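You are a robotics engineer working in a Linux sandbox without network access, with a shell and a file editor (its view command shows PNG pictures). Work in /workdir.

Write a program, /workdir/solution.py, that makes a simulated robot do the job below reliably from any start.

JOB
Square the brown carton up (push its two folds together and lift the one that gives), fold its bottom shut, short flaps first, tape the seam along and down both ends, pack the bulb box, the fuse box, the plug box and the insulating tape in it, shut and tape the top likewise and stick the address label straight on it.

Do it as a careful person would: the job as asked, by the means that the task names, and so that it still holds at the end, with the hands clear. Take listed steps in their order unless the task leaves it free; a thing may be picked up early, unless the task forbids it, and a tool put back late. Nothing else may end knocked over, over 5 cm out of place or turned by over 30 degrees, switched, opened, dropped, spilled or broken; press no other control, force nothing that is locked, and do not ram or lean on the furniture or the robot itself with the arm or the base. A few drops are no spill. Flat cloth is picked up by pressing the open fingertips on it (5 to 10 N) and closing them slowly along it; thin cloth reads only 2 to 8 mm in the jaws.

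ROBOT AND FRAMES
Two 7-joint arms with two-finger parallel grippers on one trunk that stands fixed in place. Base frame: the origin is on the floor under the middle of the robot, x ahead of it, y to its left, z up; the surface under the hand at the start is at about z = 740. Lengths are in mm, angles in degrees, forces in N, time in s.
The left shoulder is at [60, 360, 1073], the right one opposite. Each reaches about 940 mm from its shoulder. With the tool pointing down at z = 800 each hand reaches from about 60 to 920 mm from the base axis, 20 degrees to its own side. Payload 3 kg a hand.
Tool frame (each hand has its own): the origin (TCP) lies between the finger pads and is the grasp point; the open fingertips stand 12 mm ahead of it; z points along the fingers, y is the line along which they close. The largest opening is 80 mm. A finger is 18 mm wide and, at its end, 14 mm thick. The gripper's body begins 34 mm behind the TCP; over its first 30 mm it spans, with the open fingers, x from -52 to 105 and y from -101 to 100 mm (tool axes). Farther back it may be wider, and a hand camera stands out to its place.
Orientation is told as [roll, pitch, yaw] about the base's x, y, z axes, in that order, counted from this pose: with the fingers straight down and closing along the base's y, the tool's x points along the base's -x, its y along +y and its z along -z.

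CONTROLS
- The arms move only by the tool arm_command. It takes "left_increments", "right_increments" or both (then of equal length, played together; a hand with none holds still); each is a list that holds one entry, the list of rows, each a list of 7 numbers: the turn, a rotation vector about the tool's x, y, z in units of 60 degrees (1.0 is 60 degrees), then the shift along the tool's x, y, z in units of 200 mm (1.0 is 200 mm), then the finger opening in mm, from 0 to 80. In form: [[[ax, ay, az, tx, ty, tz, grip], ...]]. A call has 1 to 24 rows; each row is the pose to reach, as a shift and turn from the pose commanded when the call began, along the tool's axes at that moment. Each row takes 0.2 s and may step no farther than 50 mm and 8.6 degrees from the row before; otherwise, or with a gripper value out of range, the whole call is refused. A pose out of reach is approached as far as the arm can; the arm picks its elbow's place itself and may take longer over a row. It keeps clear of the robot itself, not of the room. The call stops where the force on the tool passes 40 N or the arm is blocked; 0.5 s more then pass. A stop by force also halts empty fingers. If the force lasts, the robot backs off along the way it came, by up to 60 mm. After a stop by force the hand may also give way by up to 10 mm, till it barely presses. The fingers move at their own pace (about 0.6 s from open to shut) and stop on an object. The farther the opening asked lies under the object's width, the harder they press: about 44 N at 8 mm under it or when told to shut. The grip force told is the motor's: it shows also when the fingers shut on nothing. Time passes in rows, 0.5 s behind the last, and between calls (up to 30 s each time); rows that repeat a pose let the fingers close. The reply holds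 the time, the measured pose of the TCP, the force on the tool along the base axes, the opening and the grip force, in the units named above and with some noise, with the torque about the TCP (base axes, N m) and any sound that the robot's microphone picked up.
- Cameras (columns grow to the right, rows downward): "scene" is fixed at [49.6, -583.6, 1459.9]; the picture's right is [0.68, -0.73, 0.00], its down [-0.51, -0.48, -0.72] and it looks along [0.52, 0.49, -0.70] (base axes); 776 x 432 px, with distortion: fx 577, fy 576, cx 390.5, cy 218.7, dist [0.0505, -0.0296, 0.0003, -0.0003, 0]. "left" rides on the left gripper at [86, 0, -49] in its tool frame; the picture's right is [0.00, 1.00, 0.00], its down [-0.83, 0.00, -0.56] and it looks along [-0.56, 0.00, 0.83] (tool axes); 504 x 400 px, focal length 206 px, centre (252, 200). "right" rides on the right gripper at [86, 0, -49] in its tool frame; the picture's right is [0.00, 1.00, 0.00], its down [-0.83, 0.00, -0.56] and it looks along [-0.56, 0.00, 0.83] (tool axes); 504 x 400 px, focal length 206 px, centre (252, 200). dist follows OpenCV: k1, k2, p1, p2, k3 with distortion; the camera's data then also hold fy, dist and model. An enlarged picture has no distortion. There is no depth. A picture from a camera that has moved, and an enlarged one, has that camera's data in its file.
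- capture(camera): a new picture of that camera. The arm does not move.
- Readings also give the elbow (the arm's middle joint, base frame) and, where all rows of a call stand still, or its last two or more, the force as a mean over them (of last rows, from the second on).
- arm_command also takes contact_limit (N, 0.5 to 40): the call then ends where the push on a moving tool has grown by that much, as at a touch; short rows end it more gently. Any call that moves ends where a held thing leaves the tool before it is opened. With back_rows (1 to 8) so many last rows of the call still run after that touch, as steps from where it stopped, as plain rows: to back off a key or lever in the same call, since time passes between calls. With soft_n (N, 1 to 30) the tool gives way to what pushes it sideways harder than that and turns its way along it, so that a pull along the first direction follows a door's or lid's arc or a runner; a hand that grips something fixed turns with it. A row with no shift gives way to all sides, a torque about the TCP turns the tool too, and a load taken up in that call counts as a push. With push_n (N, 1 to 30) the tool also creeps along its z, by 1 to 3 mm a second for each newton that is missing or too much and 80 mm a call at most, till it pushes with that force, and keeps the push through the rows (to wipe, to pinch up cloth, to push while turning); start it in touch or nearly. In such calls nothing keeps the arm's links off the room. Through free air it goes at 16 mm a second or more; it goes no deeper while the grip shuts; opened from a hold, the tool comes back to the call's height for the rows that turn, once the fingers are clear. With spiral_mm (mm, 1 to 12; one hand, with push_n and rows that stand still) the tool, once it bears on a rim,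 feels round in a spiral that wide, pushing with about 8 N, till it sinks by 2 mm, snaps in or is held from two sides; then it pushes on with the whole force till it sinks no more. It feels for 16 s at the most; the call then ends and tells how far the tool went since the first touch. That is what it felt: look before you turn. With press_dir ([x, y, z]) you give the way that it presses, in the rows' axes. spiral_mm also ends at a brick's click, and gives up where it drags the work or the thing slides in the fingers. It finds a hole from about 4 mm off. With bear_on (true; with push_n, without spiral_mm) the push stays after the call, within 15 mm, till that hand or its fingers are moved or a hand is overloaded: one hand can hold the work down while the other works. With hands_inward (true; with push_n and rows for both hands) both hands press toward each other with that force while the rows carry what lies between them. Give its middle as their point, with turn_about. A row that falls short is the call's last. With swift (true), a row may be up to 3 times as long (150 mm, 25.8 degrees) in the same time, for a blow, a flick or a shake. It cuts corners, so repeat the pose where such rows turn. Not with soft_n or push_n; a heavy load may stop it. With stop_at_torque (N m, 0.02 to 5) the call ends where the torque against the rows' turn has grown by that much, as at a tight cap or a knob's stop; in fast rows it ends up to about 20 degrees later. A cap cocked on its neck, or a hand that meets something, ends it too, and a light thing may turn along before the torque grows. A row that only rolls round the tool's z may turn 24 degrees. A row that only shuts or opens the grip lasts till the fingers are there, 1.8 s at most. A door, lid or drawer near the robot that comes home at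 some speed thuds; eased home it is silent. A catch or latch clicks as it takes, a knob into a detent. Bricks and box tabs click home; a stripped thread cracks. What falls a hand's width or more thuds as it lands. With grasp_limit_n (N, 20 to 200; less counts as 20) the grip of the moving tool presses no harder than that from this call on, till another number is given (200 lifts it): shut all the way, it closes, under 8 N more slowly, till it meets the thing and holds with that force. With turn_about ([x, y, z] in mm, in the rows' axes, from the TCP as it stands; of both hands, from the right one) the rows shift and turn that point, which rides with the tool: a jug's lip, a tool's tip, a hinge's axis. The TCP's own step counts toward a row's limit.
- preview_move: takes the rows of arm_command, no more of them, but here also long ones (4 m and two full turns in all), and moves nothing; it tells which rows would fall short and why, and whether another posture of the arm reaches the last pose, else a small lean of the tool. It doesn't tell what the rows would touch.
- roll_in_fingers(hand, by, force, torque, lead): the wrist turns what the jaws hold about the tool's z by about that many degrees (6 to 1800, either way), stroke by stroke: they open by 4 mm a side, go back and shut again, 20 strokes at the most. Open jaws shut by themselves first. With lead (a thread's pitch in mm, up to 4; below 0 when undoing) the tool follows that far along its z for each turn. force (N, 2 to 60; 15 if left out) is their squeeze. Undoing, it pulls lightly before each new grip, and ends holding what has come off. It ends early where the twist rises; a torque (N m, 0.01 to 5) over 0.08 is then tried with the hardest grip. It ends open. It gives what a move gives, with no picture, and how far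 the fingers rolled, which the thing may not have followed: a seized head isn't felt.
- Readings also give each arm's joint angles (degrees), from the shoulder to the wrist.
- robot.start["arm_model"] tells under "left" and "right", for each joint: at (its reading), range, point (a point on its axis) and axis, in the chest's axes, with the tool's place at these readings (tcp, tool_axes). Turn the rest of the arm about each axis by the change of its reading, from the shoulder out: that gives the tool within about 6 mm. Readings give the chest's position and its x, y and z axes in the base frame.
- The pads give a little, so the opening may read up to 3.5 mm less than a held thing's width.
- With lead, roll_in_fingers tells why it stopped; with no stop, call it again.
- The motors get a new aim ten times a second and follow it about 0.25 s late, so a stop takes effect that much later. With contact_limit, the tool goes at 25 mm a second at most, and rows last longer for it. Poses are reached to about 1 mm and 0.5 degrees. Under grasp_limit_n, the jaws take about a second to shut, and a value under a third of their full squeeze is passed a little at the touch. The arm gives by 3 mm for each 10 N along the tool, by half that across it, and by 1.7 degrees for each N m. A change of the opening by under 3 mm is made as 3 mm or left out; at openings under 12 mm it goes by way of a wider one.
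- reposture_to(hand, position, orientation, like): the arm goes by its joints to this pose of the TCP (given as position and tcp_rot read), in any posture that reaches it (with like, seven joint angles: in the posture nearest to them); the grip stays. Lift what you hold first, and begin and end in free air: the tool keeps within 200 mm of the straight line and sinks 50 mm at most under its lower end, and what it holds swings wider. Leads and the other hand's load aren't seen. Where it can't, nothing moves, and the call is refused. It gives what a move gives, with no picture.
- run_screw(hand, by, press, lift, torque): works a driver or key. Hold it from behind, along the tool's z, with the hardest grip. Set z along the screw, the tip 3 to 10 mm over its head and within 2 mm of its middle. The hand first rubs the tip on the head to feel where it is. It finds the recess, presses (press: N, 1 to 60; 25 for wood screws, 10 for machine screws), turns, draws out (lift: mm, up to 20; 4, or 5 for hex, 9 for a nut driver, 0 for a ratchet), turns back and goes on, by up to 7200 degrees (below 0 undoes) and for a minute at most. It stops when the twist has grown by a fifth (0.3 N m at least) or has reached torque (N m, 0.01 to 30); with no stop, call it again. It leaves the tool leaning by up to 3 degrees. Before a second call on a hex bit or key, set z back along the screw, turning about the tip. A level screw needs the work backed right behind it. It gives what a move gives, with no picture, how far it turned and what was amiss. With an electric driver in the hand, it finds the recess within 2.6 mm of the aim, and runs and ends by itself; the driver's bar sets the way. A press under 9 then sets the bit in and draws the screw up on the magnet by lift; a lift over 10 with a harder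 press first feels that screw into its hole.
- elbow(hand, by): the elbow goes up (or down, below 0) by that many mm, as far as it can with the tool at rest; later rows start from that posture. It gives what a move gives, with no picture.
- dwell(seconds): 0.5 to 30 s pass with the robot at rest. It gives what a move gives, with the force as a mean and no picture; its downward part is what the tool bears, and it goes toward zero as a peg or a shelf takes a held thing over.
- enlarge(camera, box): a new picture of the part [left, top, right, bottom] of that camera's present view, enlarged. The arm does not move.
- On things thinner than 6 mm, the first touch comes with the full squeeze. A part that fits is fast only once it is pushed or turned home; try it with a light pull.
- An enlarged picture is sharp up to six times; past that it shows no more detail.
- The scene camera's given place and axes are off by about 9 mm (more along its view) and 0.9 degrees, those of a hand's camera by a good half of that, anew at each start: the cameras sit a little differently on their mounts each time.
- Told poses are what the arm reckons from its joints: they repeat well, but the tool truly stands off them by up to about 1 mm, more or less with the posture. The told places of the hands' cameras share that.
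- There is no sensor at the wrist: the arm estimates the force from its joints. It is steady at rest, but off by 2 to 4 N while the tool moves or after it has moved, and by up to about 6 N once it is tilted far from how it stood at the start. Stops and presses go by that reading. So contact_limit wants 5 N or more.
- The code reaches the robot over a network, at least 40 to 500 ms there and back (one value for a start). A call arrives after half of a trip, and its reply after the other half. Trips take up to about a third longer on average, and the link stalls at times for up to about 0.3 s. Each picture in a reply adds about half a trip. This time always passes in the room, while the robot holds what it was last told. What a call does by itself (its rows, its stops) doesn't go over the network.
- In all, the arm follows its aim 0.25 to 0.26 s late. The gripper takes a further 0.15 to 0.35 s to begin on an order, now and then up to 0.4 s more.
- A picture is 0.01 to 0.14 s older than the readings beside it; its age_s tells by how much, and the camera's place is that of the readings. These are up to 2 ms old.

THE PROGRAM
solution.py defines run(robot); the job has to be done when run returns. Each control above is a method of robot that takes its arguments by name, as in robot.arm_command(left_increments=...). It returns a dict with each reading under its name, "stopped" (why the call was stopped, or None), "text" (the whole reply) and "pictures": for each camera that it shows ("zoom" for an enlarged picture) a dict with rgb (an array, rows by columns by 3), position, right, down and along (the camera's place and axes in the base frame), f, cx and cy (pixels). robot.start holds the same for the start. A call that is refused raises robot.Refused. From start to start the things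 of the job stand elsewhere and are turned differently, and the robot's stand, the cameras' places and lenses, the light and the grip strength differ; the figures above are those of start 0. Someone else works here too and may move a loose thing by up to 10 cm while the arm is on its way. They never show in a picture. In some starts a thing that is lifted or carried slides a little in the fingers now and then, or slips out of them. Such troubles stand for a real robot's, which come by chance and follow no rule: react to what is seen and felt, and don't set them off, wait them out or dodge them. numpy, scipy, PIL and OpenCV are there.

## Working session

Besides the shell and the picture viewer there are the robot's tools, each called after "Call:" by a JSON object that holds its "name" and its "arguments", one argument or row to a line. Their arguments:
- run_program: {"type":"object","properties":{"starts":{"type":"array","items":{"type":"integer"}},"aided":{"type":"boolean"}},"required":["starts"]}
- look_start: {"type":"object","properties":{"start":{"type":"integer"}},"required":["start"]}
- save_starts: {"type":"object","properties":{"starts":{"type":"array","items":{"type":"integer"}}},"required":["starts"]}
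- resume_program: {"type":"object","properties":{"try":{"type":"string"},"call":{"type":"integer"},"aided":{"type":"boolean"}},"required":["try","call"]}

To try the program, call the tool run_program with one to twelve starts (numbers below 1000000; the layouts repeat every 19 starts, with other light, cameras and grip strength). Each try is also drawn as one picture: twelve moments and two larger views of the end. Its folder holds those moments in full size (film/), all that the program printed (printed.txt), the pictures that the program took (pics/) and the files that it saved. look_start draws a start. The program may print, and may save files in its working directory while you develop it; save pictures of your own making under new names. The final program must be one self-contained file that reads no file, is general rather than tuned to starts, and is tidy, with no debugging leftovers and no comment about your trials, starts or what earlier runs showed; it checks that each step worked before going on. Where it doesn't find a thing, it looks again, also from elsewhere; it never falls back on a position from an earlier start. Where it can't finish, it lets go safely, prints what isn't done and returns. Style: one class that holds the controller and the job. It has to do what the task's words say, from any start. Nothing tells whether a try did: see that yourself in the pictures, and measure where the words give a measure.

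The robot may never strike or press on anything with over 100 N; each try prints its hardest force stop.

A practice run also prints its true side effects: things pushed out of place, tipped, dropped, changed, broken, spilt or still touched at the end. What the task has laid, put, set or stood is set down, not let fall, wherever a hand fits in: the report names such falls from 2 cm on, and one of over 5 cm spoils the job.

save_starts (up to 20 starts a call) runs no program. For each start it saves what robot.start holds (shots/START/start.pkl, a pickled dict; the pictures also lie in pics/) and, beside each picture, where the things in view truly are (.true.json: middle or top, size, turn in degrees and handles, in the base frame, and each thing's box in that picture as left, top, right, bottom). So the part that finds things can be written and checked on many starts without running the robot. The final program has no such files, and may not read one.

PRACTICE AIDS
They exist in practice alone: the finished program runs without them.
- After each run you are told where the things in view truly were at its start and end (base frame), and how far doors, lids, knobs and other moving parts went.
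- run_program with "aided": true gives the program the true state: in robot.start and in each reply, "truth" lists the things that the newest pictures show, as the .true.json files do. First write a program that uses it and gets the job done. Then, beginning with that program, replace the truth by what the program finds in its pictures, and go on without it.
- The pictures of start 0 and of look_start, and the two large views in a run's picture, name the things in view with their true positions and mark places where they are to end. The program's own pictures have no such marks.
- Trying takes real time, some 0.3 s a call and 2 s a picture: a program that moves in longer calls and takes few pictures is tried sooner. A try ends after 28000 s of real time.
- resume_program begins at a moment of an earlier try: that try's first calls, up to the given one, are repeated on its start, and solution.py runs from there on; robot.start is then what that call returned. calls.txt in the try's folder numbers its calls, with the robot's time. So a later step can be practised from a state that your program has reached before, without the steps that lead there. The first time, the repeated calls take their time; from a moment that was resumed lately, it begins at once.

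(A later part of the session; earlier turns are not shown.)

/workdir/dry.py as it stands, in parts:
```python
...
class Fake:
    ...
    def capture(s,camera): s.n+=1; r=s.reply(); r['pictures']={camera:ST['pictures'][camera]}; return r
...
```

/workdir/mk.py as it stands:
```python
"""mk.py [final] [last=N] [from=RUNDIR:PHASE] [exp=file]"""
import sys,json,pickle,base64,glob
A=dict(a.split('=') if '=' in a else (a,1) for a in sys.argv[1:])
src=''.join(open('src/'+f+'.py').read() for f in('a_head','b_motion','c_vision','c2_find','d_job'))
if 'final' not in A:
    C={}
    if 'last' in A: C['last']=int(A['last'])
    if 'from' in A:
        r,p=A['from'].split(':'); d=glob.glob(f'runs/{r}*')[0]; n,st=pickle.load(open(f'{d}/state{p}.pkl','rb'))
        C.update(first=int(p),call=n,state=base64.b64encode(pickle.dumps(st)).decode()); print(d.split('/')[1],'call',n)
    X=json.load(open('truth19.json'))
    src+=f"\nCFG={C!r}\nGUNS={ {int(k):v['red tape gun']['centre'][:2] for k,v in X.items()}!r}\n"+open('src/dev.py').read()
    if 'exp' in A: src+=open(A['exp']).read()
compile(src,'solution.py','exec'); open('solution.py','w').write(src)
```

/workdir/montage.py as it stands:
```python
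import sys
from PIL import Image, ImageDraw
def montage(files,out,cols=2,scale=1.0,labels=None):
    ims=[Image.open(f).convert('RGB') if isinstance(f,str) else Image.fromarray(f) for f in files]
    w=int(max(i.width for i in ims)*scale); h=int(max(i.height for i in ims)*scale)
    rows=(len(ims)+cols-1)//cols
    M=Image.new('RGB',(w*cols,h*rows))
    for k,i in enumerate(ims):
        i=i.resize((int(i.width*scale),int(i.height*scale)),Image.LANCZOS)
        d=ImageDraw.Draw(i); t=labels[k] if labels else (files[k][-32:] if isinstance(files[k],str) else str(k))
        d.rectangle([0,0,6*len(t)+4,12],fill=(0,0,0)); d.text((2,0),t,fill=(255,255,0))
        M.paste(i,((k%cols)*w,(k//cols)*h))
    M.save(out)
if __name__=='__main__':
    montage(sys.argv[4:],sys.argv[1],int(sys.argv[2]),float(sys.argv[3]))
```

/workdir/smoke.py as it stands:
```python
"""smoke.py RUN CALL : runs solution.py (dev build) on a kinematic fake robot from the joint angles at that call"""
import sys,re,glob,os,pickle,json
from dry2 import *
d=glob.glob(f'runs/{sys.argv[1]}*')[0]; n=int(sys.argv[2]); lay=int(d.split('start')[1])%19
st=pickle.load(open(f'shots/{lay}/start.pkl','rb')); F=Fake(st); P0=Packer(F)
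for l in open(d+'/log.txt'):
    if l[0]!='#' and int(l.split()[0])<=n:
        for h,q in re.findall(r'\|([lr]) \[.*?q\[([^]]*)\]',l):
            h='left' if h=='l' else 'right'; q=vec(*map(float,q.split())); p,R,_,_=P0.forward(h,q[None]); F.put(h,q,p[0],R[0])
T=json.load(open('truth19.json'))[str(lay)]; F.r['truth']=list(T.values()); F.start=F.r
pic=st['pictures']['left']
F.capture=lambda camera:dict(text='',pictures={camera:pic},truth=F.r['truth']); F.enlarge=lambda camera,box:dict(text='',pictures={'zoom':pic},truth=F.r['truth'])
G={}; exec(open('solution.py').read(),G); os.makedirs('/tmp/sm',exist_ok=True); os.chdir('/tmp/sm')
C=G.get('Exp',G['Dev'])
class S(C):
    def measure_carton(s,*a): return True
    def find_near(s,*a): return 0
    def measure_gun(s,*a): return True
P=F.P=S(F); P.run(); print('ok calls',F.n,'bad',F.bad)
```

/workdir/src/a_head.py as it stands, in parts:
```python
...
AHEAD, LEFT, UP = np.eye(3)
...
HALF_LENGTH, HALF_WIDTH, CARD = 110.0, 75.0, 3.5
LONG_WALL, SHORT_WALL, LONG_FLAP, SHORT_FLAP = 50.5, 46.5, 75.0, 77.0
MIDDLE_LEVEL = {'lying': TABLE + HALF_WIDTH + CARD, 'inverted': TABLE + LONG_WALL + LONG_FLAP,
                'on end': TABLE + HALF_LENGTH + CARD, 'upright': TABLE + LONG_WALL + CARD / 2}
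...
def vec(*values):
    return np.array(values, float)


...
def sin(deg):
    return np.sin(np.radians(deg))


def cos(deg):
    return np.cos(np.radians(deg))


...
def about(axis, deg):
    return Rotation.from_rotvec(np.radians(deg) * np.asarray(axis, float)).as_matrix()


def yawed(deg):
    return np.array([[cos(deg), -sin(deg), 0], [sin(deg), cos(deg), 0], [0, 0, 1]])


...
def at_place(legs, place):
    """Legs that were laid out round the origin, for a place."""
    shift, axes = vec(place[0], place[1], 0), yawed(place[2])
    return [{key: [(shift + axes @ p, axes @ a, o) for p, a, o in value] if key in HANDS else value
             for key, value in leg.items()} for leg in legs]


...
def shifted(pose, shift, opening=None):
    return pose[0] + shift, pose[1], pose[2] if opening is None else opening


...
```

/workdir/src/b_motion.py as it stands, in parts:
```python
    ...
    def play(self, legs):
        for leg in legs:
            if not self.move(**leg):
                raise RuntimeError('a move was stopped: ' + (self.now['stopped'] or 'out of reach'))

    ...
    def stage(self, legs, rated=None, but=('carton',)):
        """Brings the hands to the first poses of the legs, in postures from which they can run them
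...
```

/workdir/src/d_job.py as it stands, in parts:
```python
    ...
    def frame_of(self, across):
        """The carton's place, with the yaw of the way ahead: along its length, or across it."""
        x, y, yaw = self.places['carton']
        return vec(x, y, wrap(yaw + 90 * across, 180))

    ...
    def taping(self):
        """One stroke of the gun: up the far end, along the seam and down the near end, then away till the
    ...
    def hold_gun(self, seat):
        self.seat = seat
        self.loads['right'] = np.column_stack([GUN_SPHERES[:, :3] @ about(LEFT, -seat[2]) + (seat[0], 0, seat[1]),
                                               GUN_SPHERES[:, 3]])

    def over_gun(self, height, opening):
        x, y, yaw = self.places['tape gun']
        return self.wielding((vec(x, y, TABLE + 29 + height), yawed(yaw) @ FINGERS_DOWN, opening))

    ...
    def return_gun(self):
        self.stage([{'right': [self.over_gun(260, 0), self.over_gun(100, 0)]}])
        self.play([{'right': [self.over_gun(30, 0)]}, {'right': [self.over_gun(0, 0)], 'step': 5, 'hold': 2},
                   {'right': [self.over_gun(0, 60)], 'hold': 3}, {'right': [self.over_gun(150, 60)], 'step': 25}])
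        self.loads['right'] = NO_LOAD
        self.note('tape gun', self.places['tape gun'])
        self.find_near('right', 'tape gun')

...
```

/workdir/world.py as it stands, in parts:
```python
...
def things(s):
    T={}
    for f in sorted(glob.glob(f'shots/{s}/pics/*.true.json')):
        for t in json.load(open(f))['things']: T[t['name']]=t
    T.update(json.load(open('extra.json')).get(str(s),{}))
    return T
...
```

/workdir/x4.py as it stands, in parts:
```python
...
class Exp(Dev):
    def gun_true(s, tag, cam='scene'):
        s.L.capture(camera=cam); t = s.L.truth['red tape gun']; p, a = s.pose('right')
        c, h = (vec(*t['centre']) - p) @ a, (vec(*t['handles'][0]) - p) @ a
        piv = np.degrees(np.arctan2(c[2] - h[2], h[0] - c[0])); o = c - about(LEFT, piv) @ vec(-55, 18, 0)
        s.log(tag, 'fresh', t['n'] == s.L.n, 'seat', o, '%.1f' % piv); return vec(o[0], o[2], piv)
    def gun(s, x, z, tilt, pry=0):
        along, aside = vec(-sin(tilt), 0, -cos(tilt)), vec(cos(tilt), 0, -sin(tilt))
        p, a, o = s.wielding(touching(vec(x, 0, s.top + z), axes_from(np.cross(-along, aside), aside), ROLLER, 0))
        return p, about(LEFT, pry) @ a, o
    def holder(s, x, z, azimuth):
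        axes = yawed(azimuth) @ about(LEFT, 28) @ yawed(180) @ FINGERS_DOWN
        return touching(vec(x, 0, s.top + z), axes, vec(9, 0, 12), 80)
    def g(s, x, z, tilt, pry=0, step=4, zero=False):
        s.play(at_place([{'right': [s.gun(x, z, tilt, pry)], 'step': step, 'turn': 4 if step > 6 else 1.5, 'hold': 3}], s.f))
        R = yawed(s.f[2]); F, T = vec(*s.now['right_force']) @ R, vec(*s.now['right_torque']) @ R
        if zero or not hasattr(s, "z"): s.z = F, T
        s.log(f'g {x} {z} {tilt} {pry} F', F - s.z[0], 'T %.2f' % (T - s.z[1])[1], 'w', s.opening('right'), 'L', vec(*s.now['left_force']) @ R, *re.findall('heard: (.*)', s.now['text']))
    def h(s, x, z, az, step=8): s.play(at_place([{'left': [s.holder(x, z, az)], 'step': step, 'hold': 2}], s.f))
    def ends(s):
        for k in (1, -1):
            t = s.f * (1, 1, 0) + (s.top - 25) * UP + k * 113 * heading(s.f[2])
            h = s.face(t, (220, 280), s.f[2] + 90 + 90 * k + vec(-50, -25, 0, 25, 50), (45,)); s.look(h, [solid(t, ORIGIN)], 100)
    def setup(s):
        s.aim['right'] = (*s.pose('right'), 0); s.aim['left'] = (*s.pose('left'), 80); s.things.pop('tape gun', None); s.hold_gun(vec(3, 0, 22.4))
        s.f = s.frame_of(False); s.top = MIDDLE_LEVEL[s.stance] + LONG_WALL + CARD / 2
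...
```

```bash
cd /workdir; grep '^#' runs/070_start1/log.txt | cut -c1-150
```

```text
# a fresh True seat [2.8 -0.4 -0 ] 22.4
# g 135 40 5 0 F [0 0 0] T 0.00 w 22.0 L [1.9 -0.5 7.4]
# g 132 -45 5 0 F [0 0 0] T 0.00 w 22.0 L [2 -0.5 7.3]
# g 125.5 -45 5 0 F [1 1.5 -0.7] T 0.16 w 22.0 L [2.1 -0.4 7.3]
# g 125.5 -45 5 3 F [2.6 1.4 -1 ] T -0.59 w 22.1 L [1.4 0.1 7.4]
# g 125.5 -45 5 6 F [4 1.8 -0.7] T -0.60 w 23.0 L [1.2 -0.1 7.3] rip
# g 125.5 -45 5 10 F [3.5 1.9 0.1] T -0.65 w 24.2 L [1 -0.4 7.1]
# g 125.5 -45 5 14 F [3.8 2 -1.8] T -0.78 w 25.8 L [0.7 -0.2 7.1]
# g 125.5 -45 5 18 F [4.1 3.1 -1.2] T -0.82 w 27.4 L [0.5 -0.2 7 ]
# g 125.5 -45 5 22 F [5.3 2.6 -1.5] T -0.98 w 29.3 L [-0.4 -0.3 6.7]
# pried fresh True seat [8 16 -1.2] 19.0
# g 125.5 -35 5 22 F [4.2 0.7 -3 ] T -0.84 w 29.4 L [-0.4 -0.1 6.7]
# g 125.5 -25 5 22 F [4.6 -0.2 -2.3] T -0.76 w 29.4 L [-0.4 0 6.7]
# g 125.5 -15 5 22 F [5 0.4 -1.7] T -0.77 w 29.5 L [-0.5 0.1 6.7]
# g 125.5 -8 5 22 F [5.3 0.1 -1.6] T -0.76 w 29.5 L [-0.5 0.1 6.8]
# g 125.5 -8 5 12 F [1.3 2.4 -1.3] T -0.19 w 25.8 L [-0.3 0 6.7]
# g 125.5 -8 5 4 F [1.1 1.1 -1.8] T -0.05 w 22.7 L [-0.2 -0 6.6]
# g 125.5 -8 5 0 F [-1.6 2.6 -1.7] T 0.02 w 22.0 L [-0.1 -0.1 6.7]
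# b fresh True seat [-5.2 -0.8 1.5] 19.8
# g 131 -8 5 0 F [-2 2.2 -1.7] T 0.09 w 22.0 L [-0.4 0.3 6.8]
# g 131 18 5 0 F [-0.4 0.8 0.2] T 0.22 w 22.0 L [-0.2 -0 6.6]
# g 105 20 -11 0 F [0 0 0] T 0.00 w 22.0 L [-0.3 0.5 5.7]
# g 105 12 -11 0 F [1.7 1.6 7 ] T -0.61 w 22.3 L [-0.1 0.5 5.9]
# g 105 10 -11 0 F [3.3 1.9 0.1] T -0.62 w 22.5 L [-0.4 0.5 6.1]
# g 105 8 -11 0 F [4.4 2.6 0.4] T -0.61 w 22.5 L [-0.4 0.4 6.1]
# g 75 8 -11 0 F [5 0.2 1.3] T -0.81 w 25.3 L [-0.3 -0.1 6.3]
# g 55 8 -11 0 F [3.9 2.5 3.6] T -0.93 w 27.0 L [-0.3 -0.3 6.2]
# c fresh True seat [-1 13.1 -0 ] 17.0
# g 0 8 -20 0 F [-0.6 1.4 -2.1] T 0.19 w 22.0 L [2.8 -0.1 -0.9]
# g -50 6 -35 0 F [1.1 2.1 -2.4] T 0.37 w 22.0 L [1.1 1.2 0.2]
# g -100 4 -50 0 F [-0.7 2 -3.1] T 0.33 w 22.0 L [1.3 1.2 0.2]
# d fresh True seat [-10.7 -1.7 2.6] 17.6
# g -108 8 -50 0 F [-0.5 1.6 -2.2] T 0.28 w 22.0 L [0.7 -0.1 -1.7]
# g -112 15 -50 0 F [-0.8 1.2 -5.4] T 0.22 w 22.0 L [0.7 -0.1 -1.8]
# g -135 15 -50 0 F [1.3 1.5 -2.7] T 0.16 w 22.0 L [1.4 0 -1.5]
# g -135 -8 -50 0 F [0 0 0] T 0.00 w 22.0 L [1.5 -0.5 -1.3]
# g -125.5 -8 -50 0 F [-2.8 -1 -1.6] T -0.18 w 22.0 L [1.5 -0.5 -1.3]
# g -125.5 -8 -50 -3 F [-0.5 -1.4 -1.7] T -0.07 w 22.0 L [1.4 -0.9 -1.7]
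# g -125.5 -8 -50 -6 F [-0.9 -0.7 0.2] T -0.08 w 22.0 L [1.4 -0.9 -1.7]
# g -125.5 -8 -50 -10 F [1.1 -1 -0.5] T -0.03 w 22.0 L [1.5 -1.2 -1.5]
# g -125.5 -8 -50 -15 F [0.7 0.5 -0.8] T 0.01 w 22.0 L [2 -0.9 -1.9]
# g -125.5 -8 -50 -20 F [0.1 -0 -1.5] T -0.01 w 22.0 L [2.5 -0.3 -1.1]
# g -125.5 -8 -50 -25 F [-0.1 -0.1 -0.5] T -0.01 w 22.0 L [2.4 -0.4 -1.1]
# g -125.5 -8 -50 -30 F [1.8 0.9 0.7] T 0.05 w 22.0 L [2.2 -0.2 -1.1]
# pried fresh True seat [-10.4 -2 1.9] 18.1
# g -125.5 -18 -50 -30 F [1.1 0.9 -1.4] T 0.03 w 22.0 L [2.1 -0.1 -1 ]
# g -125.5 -28 -50 -30 F [1 -0.7 0.7] T 0.02 w 22.0 L [2.2 -0.1 -1 ]
# g -125.5 -38 -50 -30 F [0.4 -0.5 0.1] T 0.06 w 22.0 L [2.5 -0.4 -0.6]
# g -125.5 -44 -50 -30 F [1.2 -0.4 1.1] T 0.05 w 22.0 L [2.3 -0.6 -0.9]
# g -125.5 -44 -50 -15 F [0.3 0.8 0.2] T 0.08 w 22.0 L [2.2 0.2 -1.4]
# g -125.5 -44 -50 -5 F [-1.1 -1.5 0.2] T -0.01 w 22.0 L [1.1 0.3 -2.7]
# g -125.5 -44 -50 0 F [1 0.5 0.9] T 0.07 w 22.0 L [1 0.6 -1.9]
# e fresh True seat [-10.8 -1.8 1.6] 17.8
# g -150 -44 -50 0 F [1.3 0.3 -0.3] T 0.03 w 22.0 L [0.8 0.2 -2 ]
# g -205 -44 -25 0 F [1.9 -0.2 -1.1] T -0.06 w 22.0 L [2.2 0.4 -2.8]
# g -255 -44 0 0 F [-0.9 -0.4 -1.5] T -0.36 w 22.0 L [1.3 -0.4 0.2]
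# g -250 100 0 0 F [0.6 -0.7 -0.4] T -0.20 w 22.0 L [2.2 0.4 0.2]
# f fresh True seat [-11.1 -0.8 2.2] 17.7
# near tape gun 20.825048172825884 [479.3 -600.3 8.4] err [4.8 3.1 -0.6] q0.49
```

View /workdir/runs/070_start1/film.png

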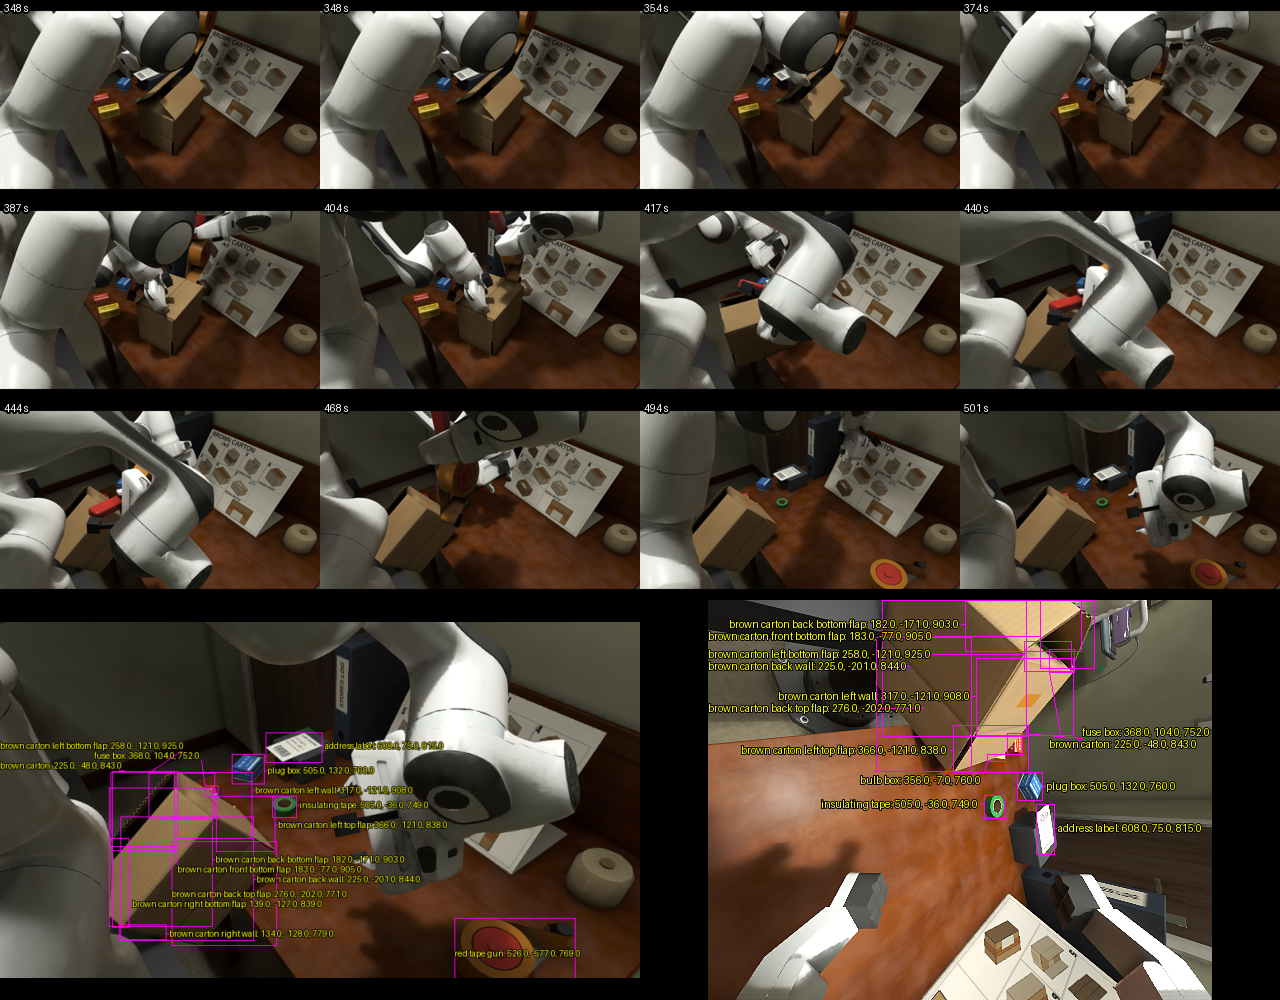

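```bash
cd /workdir; ls runs/070_start1/pics | head -40; grep -v '^#' runs/070_start1/log.txt | grep -o '^[0-9]* \|>>.*' | tr '\n' ' ' | cut -c1-1500
```

```text
227_scene.json
227_scene.png
232_scene.json
232_scene.png
244_scene.json
244_scene.png
252_scene.json
252_scene.png
261_scene.json
261_scene.png
267_scene.json
267_scene.png
283_scene.json
283_scene.png
291_scene.json
291_scene.png
296_scene.json
296_scene.png
309_zoom.json
309_zoom.png
314_zoom.json
314_zoom.png
319_zoom.json
319_zoom.png
156  157  158  159  160  161  162  163  164  165  166  >>heard: rip 167  168  169  170  171  172  173  174  175  176  177  178  179  180  181  182  183  184  185  186  187  188  189  190  >>heard: snap 191  192  193  194  195  196  197  198  199  200  201  202  203  204  205  206  207  208  209  210  211  212  213  214  215  216  217  218  219  220  221  222  223  224  225  226  227  228  229  230  231  232  233  234  235  236  237  238  239  240  241  242  243  244  
```

```bash
cd /workdir; ls runs/066_start1/pics | tr '\n' ' '; ls runs/066_start1/*.pkl; ls runs/015*/pics runs/016*/pics runs/017*/pics | tr '\n' ' '; cat gun.py | head -30; cat show.py
```

```text
184_zoom.json 184_zoom.png 191_zoom.json 191_zoom.png 197_scene.json 197_scene.png 206_scene.json 206_scene.png 213_zoom.json 213_zoom.png 222_zoom.json 222_zoom.png 223_scene.json 223_scene.png 252_scene.json 252_scene.png 264_zoom.json 264_zoom.png 271_zoom.json 271_zoom.png 272_zoom.json 272_zoom.png runs/066_start1/v183_gun.pkl
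runs/066_start1/v191_gun.pkl
runs/066_start1/v237_carton.pkl
runs/015_start15/pics: 000_left.json 000_left.png 000_right.json 000_right.png 000_scene.json 000_scene.png 002_zoom.json 002_zoom.png 005_zoom.json 005_zoom.png 009_zoom.json 009_zoom.png 013_zoom.json 013_zoom.png 017_right.json 017_right.png 022_right.json 022_right.png 024_right.json 024_right.png 027_right.json 027_right.png 030_right.json 030_right.png  runs/016_start15/pics: 032_zoom.json 032_zoom.png 034_zoom.json 034_zoom.png 037_scene.json 037_scene.png  runs/017_start15/pics: 036_zoom.json 036_zoom.png 040_zoom.json 040_zoom.png 047_zoom.json 047_zoom.png 049_zoom.json 049_zoom.png 052_zoom.json 052_zoom.png 054_zoom.json 054_zoom.png 057_zoom.json 057_zoom.png 059_zoom.json 059_zoom.png 061_zoom.json 061_zoom.png 064_zoom.json 064_zoom.png 066_zoom.json 066_zoom.png 069_zoom.json 069_zoom.png def gun_pose(Pr,T,th):
    t=np.radians(th); u=-UP*np.cos(t)+T*np.sin(t); v=-T*np.cos(t)-UP*np.sin(t)
    return Pr-194.2*u+36.5*v,np.column_stack([-u,v,np.cross(-u,v)]),0
import sys,glob,numpy as np
from PIL import Image
from montage import montage
# usage: show.py pattern cols scale gamma [slice] [run]
R=sorted(glob.glob('runs/*'))[-1] if len(sys.argv)<7 else glob.glob('runs/%s*'%sys.argv[6])[0]
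f=sorted(glob.glob(R+'/'+sys.argv[1]))
if len(sys.argv)>5: f=eval('f[%s]'%sys.argv[5]) if ':' in sys.argv[5] else [f[i] for i in eval('[%s]'%sys.argv[5])]
g=float(sys.argv[4])
montage([(255*(np.array(Image.open(x).convert('RGB'))/255)**g).astype('uint8') for x in f],'v/a.png',int(sys.argv[2]),float(sys.argv[3]),[x.split('/')[-1] for x in f])
```

```bash
cd /workdir; python3 show.py 'pics/*zoom.png' 3 0.85 0.6 0:6 015; cp v/a.png v/b.png;  python3 show.py 'pics/*zoom.png' 3 0.85 0.6 0:6 017
```

```text
(no output)
```

View /workdir/v/b.png

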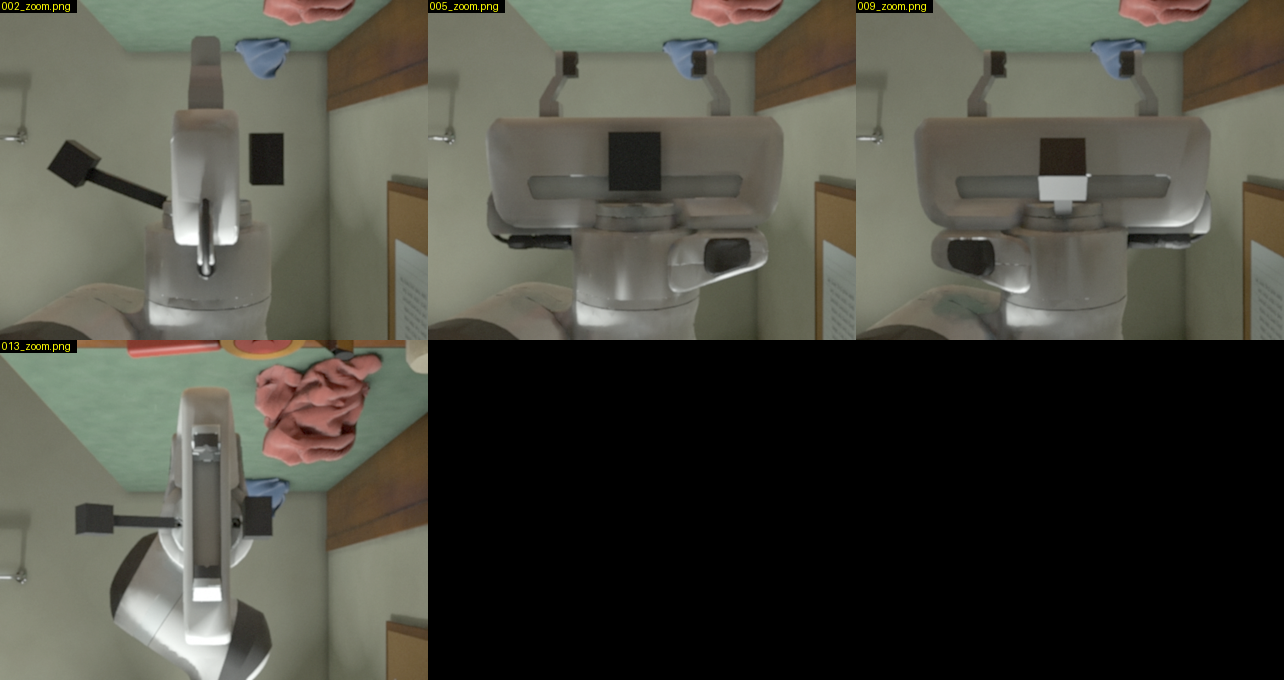

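```bash
cd /workdir; python3 - <<'E'
from montage import montage
from PIL import Image
import numpy as np
f=['runs/066_start1/pics/184_zoom.png','runs/066_start1/pics/264_zoom.png','runs/016_start15/pics/032_zoom.png','runs/016_start15/pics/034_zoom.png']
montage([(255*(np.array(Image.open(x).convert('RGB'))/255)**.55).astype('uint8') for x in f],'v/a.png',2,1.2,[x[5:] for x in f])
E
```

```text
(no output)
```

View /workdir/v/a.png

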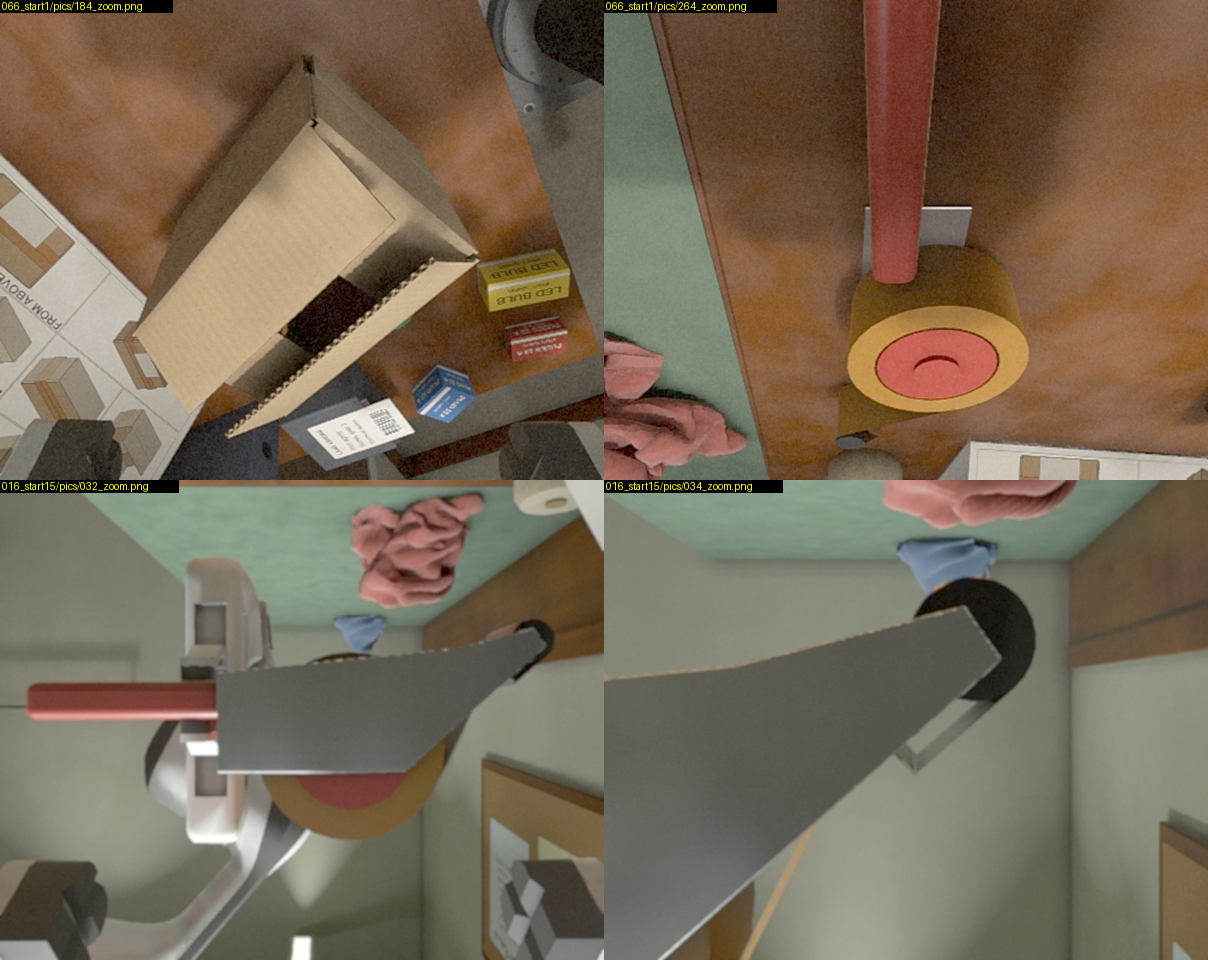

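```bash
cd /workdir
python3 - <<'E'
s=open('x4.py').read()
s=s.replace("return p, about(LEFT, pry) @ a, o","return p, a @ yawed(pry), o")
i=s.index("    def setup(s):")
s=s[:i]+'''    def over_u(s, u, height, opening):
        s.seat = vec(u * cos(22), -u * sin(22), 22); return s.over_gun(height, opening)
    def take_gun(s):
        s.stage([{'right': [s.over_u(12, height, 60) for height in (150, 0, 200)]}], but=('tape gun', 'carton'))
        s.find_near('right', 'tape gun')
        s.play([{'right': [s.over_u(10, 150, 40), s.over_u(10, 50, 40)]}, {'right': [s.over_u(10, 0, 40)], 'step': 12}, {'right': [s.over_u(10, 0, 30)], 'hold': 2},
                {'right': [s.over_u(26, 0, 30)], 'step': 3, 'hold': 2}])
        s.L.capture(camera='right')
        s.play([{'right': [s.over_u(26, 0, 0)], 'hold': 5}, {'right': [s.over_u(26, 40, 0)], 'step': 8}, {'right': [s.over_u(26, 260, 0)], 'step': 25}])
        del s.things['tape gun']; s.hold_gun(s.seat)
    def run(s):
        s.take_gun(); s.f = s.frame_of(False); s.top = MIDDLE_LEVEL[s.stance] + LONG_WALL + CARD / 2
        s.stage(at_place(s.taping() + [{'right': [s.gun(-125, -45, -65, -12)]}], s.f)); q = s.gun_true('a')
        if abs(q[0] - 22) < 8: s.hold_gun(q)
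        s.h(-50, -3, 126); s.g(135, 40, 5, 0, 15); s.g(132, -45, 5, 0, 15, True)
        s.g(125.5, -45, 5)
        for p in (3, 6, 9): s.g(125.5, -45, 5, p)
        s.gun_true('pried')
        for z in (-35, -25, -15, -8): s.g(125.5, z, 5, 9)
        for p in (4, 0): s.g(125.5, -8, 5, p)
        s.gun_true('b')
        s.g(128, -8, 5); s.g(128, 16, 5); s.g(95, 18, -11, 0, 10, True)
        for z in (12, 10, 8): s.g(93, z, -11)
        s.g(75, 8, -11); s.g(55, 8, -11); s.gun_true('c')
        s.h(-50, 20, 126); s.play(at_place([{'left': [shifted(s.holder(0, 60, 100), 150 * LEFT)]}], s.f))
        s.g(0, 7, -20, 0, 10); s.g(-50, 5, -35, 0, 10); s.g(-100, 3, -50, 0, 10); s.gun_true('d')
        s.h(60, 50, 80, 30); s.h(60, -4, 80)
        s.g(-108, 7, -50); s.g(-135, 12, -55); s.g(-137, -8, -65, 0, 4, True); s.g(-125.5, -8, -65); s.g(-123, -8, -65)
        for p in (4, 8, 12): s.g(-123, -8, -65, -p)
        s.gun_true('pried')
        for z in (-16, -24, -32, -38): s.g(-123, z, -65, -12)
        s.g(-135, -40, -65, 0)
        s.gun_true('e')
        s.g(-150, -44, -50, 0, 10); s.g(-205, -44, -25, 0, 10); s.g(-255, -44, 0, 0, 10); s.g(-250, 100, 0, 0, 25); s.gun_true('f')
        s.h(60, 130, 80, 15); s.return_gun(); s.ends()
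'''
open('x4.py','w').write(s)
E
python3 mk.py from=064_start1:4 exp=x4.py; python3 smoke.py 064_start1 155 2>&1 | tail -3 | cut -c1-300
```

```text
064_start1 call 155
ok calls 82 bad []
```

Call:
{"name": "resume_program", "arguments": {
  "try": "064_start1",
  "call": 155,
  "aided": true
}}

```text
start 1: the program ran to its end; ended at 454 s after 95 calls; force stops 0; side effects: none; picture: runs/071_start1/film.png
truly, at the start (base frame, mm): brown carton middle [483.0, -180.0, 742.0], turned -90.0 degrees; bulb box middle [356.0, -7.0, 760.0], turned -16.0 degrees; brown carton inside top [438.0, -180.0, 818.0], turned -90.0 degrees; fuse box middle [368.0, 104.0, 752.0], turned -15.0 degrees; plug box middle [505.0, 132.0, 760.0], turned 32.0 degrees; insulating tape middle [505.0, -36.0, 749.0], turned -77.0 degrees; address label middle [608.0, 75.0, 815.0], turned -90.0 degrees; label feeder middle [634.0, 75.0, 777.0], turned -90.0 degrees; brown carton back wall middle [483.0, -330.0, 751.0], turned to 178.0 degrees (shut 90.0, open 0.0); brown carton back bottom flap middle [394.0, -330.0, 751.0], turned to 0.0 degrees (shut 90.0, open 0.0); brown carton left wall middle [483.0, -145.0, 748.0], turned to 2.0 degrees (shut 90.0, open 0.0); brown carton right wall middle [483.0, -365.0, 744.0], turned to 2.0 degrees (shut 90.0, open 0.0); brown carton front bottom flap middle [394.0, -180.0, 742.0], turned to 0.0 degrees (shut 90.0, open 0.0); brown carton back top flap middle [572.0, -330.0, 751.0], turned to 0.0 degrees (shut 90.0, open 0.0); brown carton left bottom flap middle [398.0, -145.0, 748.0], turned to 0.0 degrees (shut 90.0, open 0.0); brown carton right bottom flap middle [398.0, -365.0, 744.0], turned to -0.0 degrees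 (shut 90.0, open 0.0)
truly, at the end (base frame, mm): brown carton middle [495.0, -156.0, 866.0], turned -159.0 degrees; bulb box middle [356.0, -7.0, 760.0], turned -16.0 degrees; brown carton inside top [522.0, -227.0, 911.0], turned -159.0 degrees; fuse box middle [368.0, 104.0, 752.0], turned -15.0 degrees; plug box middle [505.0, 132.0, 760.0], turned 32.0 degrees; insulating tape middle [505.0, -36.0, 749.0], turned -77.0 degrees; address label middle [608.0, 75.0, 815.0], turned -90.0 degrees; brown carton right bottom flap middle [451.0, -256.0, 912.0], turned to 91.4 degrees (shut 90.0, open 0.0); brown carton right wall middle [415.0, -268.0, 866.0], turned to 87.9 degrees (shut 90.0, open 0.0); brown carton back bottom flap middle [531.0, -266.0, 917.0], turned to 90.3 degrees (shut 90.0, open 0.0); brown carton back wall middle [544.0, -301.0, 866.0], turned to 92.1 degrees (shut 90.0, open 0.0); brown carton front bottom flap middle [508.0, -191.0, 917.0], turned to 90.3 degrees (shut 90.0, open 0.0); brown carton right top flap middle [415.0, -268.0, 782.0], turned to -0.0 degrees (shut 90.0, open 0.0); brown carton left bottom flap middle [588.0, -201.0, 913.0], turned to 90.5 degrees (shut 90.0, open 0.0); brown carton back top flap middle [544.0, -300.0, 778.0], turned to 1.2 degrees (shut 90.0, open 0.0); brown carton front top flap middle [495.0, -157.0, 778.0], turned to 1.7 degrees (shut 90.0, open 0.0)
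truly, parts that move: brown carton back wall turns from 90 (shut) to 0 (open) degrees: 178 at the start, 91.8 to 178 on the way, 92.1 at the end; brown carton back bottom flap turns from 90 (shut) to 0 (open) degrees: 0 at the start, 0 to 90.4 on the way, 90.3 at the end; brown carton left wall turns from 90 (shut) to 0 (open) degrees: 2 at the start, 2 to 88.2 on the way, 87.9 at the end; brown carton right wall turns from 90 (shut) to 0 (open) degrees: 2 at the start, 2 to 88.2 on the way, 87.9 at the end; brown carton front bottom flap turns from 90 (shut) to 0 (open) degrees: 0 at the start, 0 to 90.4 on the way, 90.3 at the end; brown carton back top flap turns from 90 (shut) to 0 (open) degrees: 0 at the start, 0 to 1.7 on the way, 1.2 at the end; brown carton left bottom flap turns from 90 (shut) to 0 (open) degrees: 0 at the start, 0 to 90.8 on the way, 90.5 at the end; brown carton right bottom flap turns from 90 (shut) to 0 (open) degrees: -0 at the start, -0 to 91.4 on the way, 91.4 at the end
```

```bash
cd /workdir; grep '^#' runs/071_start1/log.txt | cut -c1-150; python3 show.py 'pics/*zoom.png' 2 1 0.6 -2:
```

```text
# near tape gun 3.7495615997826386 [458.9 -605 8.5] err [3 3.3 -1.5] q0.51
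# a fresh True seat [22.6 -0.3 -6.8] 17.7
# g 135 40 5 0 F [0 0 0] T 0.00 w 22.0 L [1 -0.5 8 ]
# g 132 -45 5 0 F [0 0 0] T 0.00 w 22.0 L [1 -0.5 8.1]
# g 125.5 -45 5 0 F [0.6 0.2 2.3] T 0.01 w 22.0 L [1.1 -0.6 8 ]
# g 125.5 -45 5 3 F [3 0.1 -1.4] T -0.44 w 22.1 L [0.4 0.1 7.8]
# g 125.5 -45 5 6 F [3.7 -0.5 0.1] T -0.65 w 22.7 L [-0.8 -0.9 7.3] rip
# g 125.5 -45 5 9 F [4.6 0 1.1] T -0.68 w 23.7 L [-0.8 -0.9 7.3]
# pried fresh True seat [23.5 2.3 -6.5] 17.6
# g 125.5 -35 5 9 F [3.2 0.2 -1.7] T -0.76 w 23.7 L [-0.8 -0.8 7.3] rip
# g 125.5 -25 5 9 F [3.3 -1 -2 ] T -0.66 w 23.7 L [-0.9 -0.6 7.2]
# g 125.5 -15 5 9 F [3.9 -0.8 -0.2] T -0.63 w 23.7 L [-0.8 -0.5 7.2] rip
# g 125.5 -8 5 9 F [2.7 -0.4 -2 ] T -0.60 w 23.7 L [-0.9 -0.7 7.2]
# g 125.5 -8 5 4 F [-0.5 1.3 0 ] T -0.23 w 22.5 L [-0.7 -0.6 7.3]
# g 125.5 -8 5 0 F [-1.2 0.2 -0.3] T -0.10 w 22.0 L [-0.7 -0.7 7.2]
# b fresh True seat [20.7 -0.6 -7 ] 17.8
# g 128 -8 5 0 F [-2.6 -0.6 -0.1] T -0.06 w 22.0 L [-0.7 -0.8 7.2]
# g 128 16 5 0 F [-1 0.4 0.2] T -0.08 w 22.0 L [-0.7 -0.6 7.2]
# g 95 18 -11 0 F [0 0 0] T 0.00 w 22.0 L [-0.4 -0.6 6.1] rip
# g 93 12 -11 0 F [-1.1 -0.3 16.3] T -0.15 w 22.0 L [0.3 -1.6 5.8]
# g 93 10 -11 0 F [-1.2 0.3 21.5] T -0.14 w 22.0 L [0.5 -1.8 5.5]
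# g 93 8 -11 0 F [-2 0.9 27.7] T 0.02 w 22.0 L [0.6 -1.8 5.4]
# g 75 8 -11 0 F [3.7 1.7 22.9] T -0.67 w 23.0 L [0.5 -1.7 5.6]
# g 55 8 -11 0 F [3.3 0.5 19.5] T -0.73 w 23.7 L [0.4 -1.6 5.6] rip
# c fresh True seat [23.9 2.4 -7.2] 17.7
# g 0 7 -20 0 F [0.2 -0.4 12.1] T -0.61 w 23.8 L [0.3 -0.3 -1.2] rip, rip
# g -50 5 -35 0 F [1 -1 8.1] T -0.42 w 23.4 L [0.8 0.4 -1.2] rip, rip
# g -100 3 -50 0 F [0.9 0.5 6.8] T -0.29 w 23.2 L [2.7 -0.4 -1.8] rip, rip
# d fresh True seat [23.7 1.1 -7.5] 18.0
# g -108 7 -50 0 F [0.3 -0 3.1] T -0.23 w 22.7 L [1.2 0.4 7.3]
# g -135 12 -55 0 F [5.5 -0.4 2 ] T 0.50 w 22.3 L [1.2 0.2 7.3] rip
# g -137 -8 -65 0 F [0 0 0] T 0.00 w 28.6 L [0.4 0.7 7 ]
# g -125.5 -8 -65 0 F [-2.5 1.9 -0.9] T -0.12 w 28.6 L [0.5 0.6 7.1]
# g -123 -8 -65 0 F [-3.5 0.6 -0.5] T -0.24 w 28.6 L [0.5 0.6 7.1]
# g -123 -8 -65 -4 F [-2 2.2 0.1] T -0.10 w 28.6 L [0.2 0.2 7 ]
# g -123 -8 -65 -8 F [-2.1 2.2 -0.1] T -0.09 w 28.6 L [0 0.4 8 ]
# g -123 -8 -65 -12 F [-3.2 0.6 -0.7] T -0.09 w 28.6 L [0.1 0.5 7.8]
# pried fresh True seat [17.1 -12.4 -9.5] 29.9
# g -123 -16 -65 -12 F [-2.7 0.2 0.9] T -0.07 w 28.6 L [0.2 0.5 7.8]
# g -123 -24 -65 -12 F [-2.8 2 2 ] T -0.06 w 28.6 L [0.1 0.4 7.9]
# g -123 -32 -65 -12 F [-1.7 0.8 0.9] T 0.03 w 28.6 L [0.2 0.3 7.8]
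# g -123 -38 -65 -12 F [-2.8 1.4 0.8] T -0.06 w 28.6 L [0.1 0.4 7.9]
# g -135 -40 -65 0 F [-2.8 0.9 -0.2] T -0.02 w 28.6 L [0 0.4 7.8] snap
# e fresh True seat [17.2 -13.4 -9.6] 30.6
# g -150 -44 -50 0 F [-3.5 0.2 -0.4] T -0.04 w 28.1 L [0.1 0.5 7.9]
# g -205 -44 -25 0 F [-3.6 1.2 -1 ] T -0.28 w 26.5 L [0.2 0.5 7.9]
# g -255 -44 0 0 F [-3.3 2.3 0.8] T -0.27 w 26.3 L [-0 -0.1 7.8]
# g -250 100 0 0 F [-3.1 2.5 -0.4] T -0.35 w 26.3 L [-0.2 0.1 7.9]
# f fresh True seat [18.5 -8.7 -9.3] 27.1
# near tape gun 11.757617142091403 [461.6 -598.4 -4.8] err [3.7 1.8 -0.8] q0.46
```

View /workdir/v/a.png

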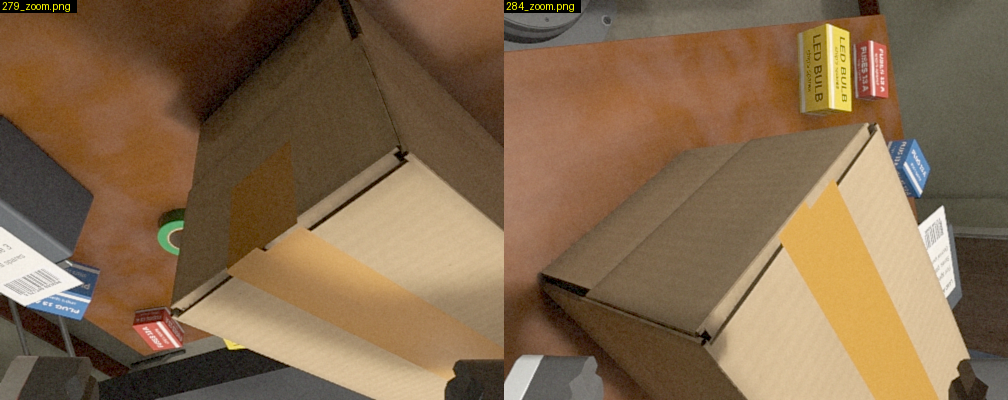

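```bash
cd /workdir; python3 show.py 'pics/*scene.png' 2 0.85 0.55 -4:; grep -v '^#' runs/071_start1/log.txt | sed -n '52,62p' | cut -c1-220
```

```text
207 capture t0 {'camera': 'scene'} 
208 arm_com t384   |l [578 -211 982] [0 -28 -80] F[3 0 0] T[-0.01 0.42 -0.16] w79.9 g0 q[33 36 16 90 12 33 -44]
209 arm_com t387   |l [578 -212 933] [0 -28 -80] F[1 2 7] T[0.04 0.28 -0.02] w79.9 g0 q[34 40 15 91 14 28 -47]
210 arm_com t388   |r [319 -304 1062] [76 38 -2] F[0 2 -2] T[-0.12 -0.02 0.19] w22.7 g21 q[-59 -27 27 160 58 115 -22]
211 arm_com t392   |r [283 -318 1058] [78 34 -1] F[5 3 -3] T[-0.27 0.7 0.22] w22.3 g21 q[-60 -29 22 163 52 118 -30] >>the right upper arm leant on something, up to 5 N / heard: rip
212 arm_com t395   |r [262 -325 1015] [82 24 1] F[2 2 -3] T[-0.27 0.35 0.35] w28.6 g22 q[-61 -22 21 167 48 112 -46] >>the right upper arm leant on something, up to 13 N
213 arm_com t397   |r [272 -321 1015] [82 24 1] F[-1 3 -4] T[-0.29 0.22 -0.02] w28.6 g21 q[-60 -21 22 166 50 111 -46]
214 arm_com t398   |r [275 -321 1015] [82 24 1] F[-1 1 -4] T[-0.23 0.11 -0.06] w28.6 g21 q[-60 -21 22 166 51 111 -45]
215 arm_com t400   |r [275 -320 1015] [82 20 1] F[0 3 -3] T[-0.35 0.21 -0.03] w28.6 g21 q[-60 -21 21 166 51 110 -49]
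216 arm_com t402   |r [275 -320 1015] [82 16 2] F[0 3 -3] T[-0.4 0.21 0.05] w28.6 g21 q[-59 -21 21 166 51 110 -54]
217 arm_com t404   |r [275 -321 1015] [82 12 2] F[-1 1 -4] T[-0.28 0.25 0.01] w28.6 g21 q[-59 -21 20 166 51 110 -58]
```

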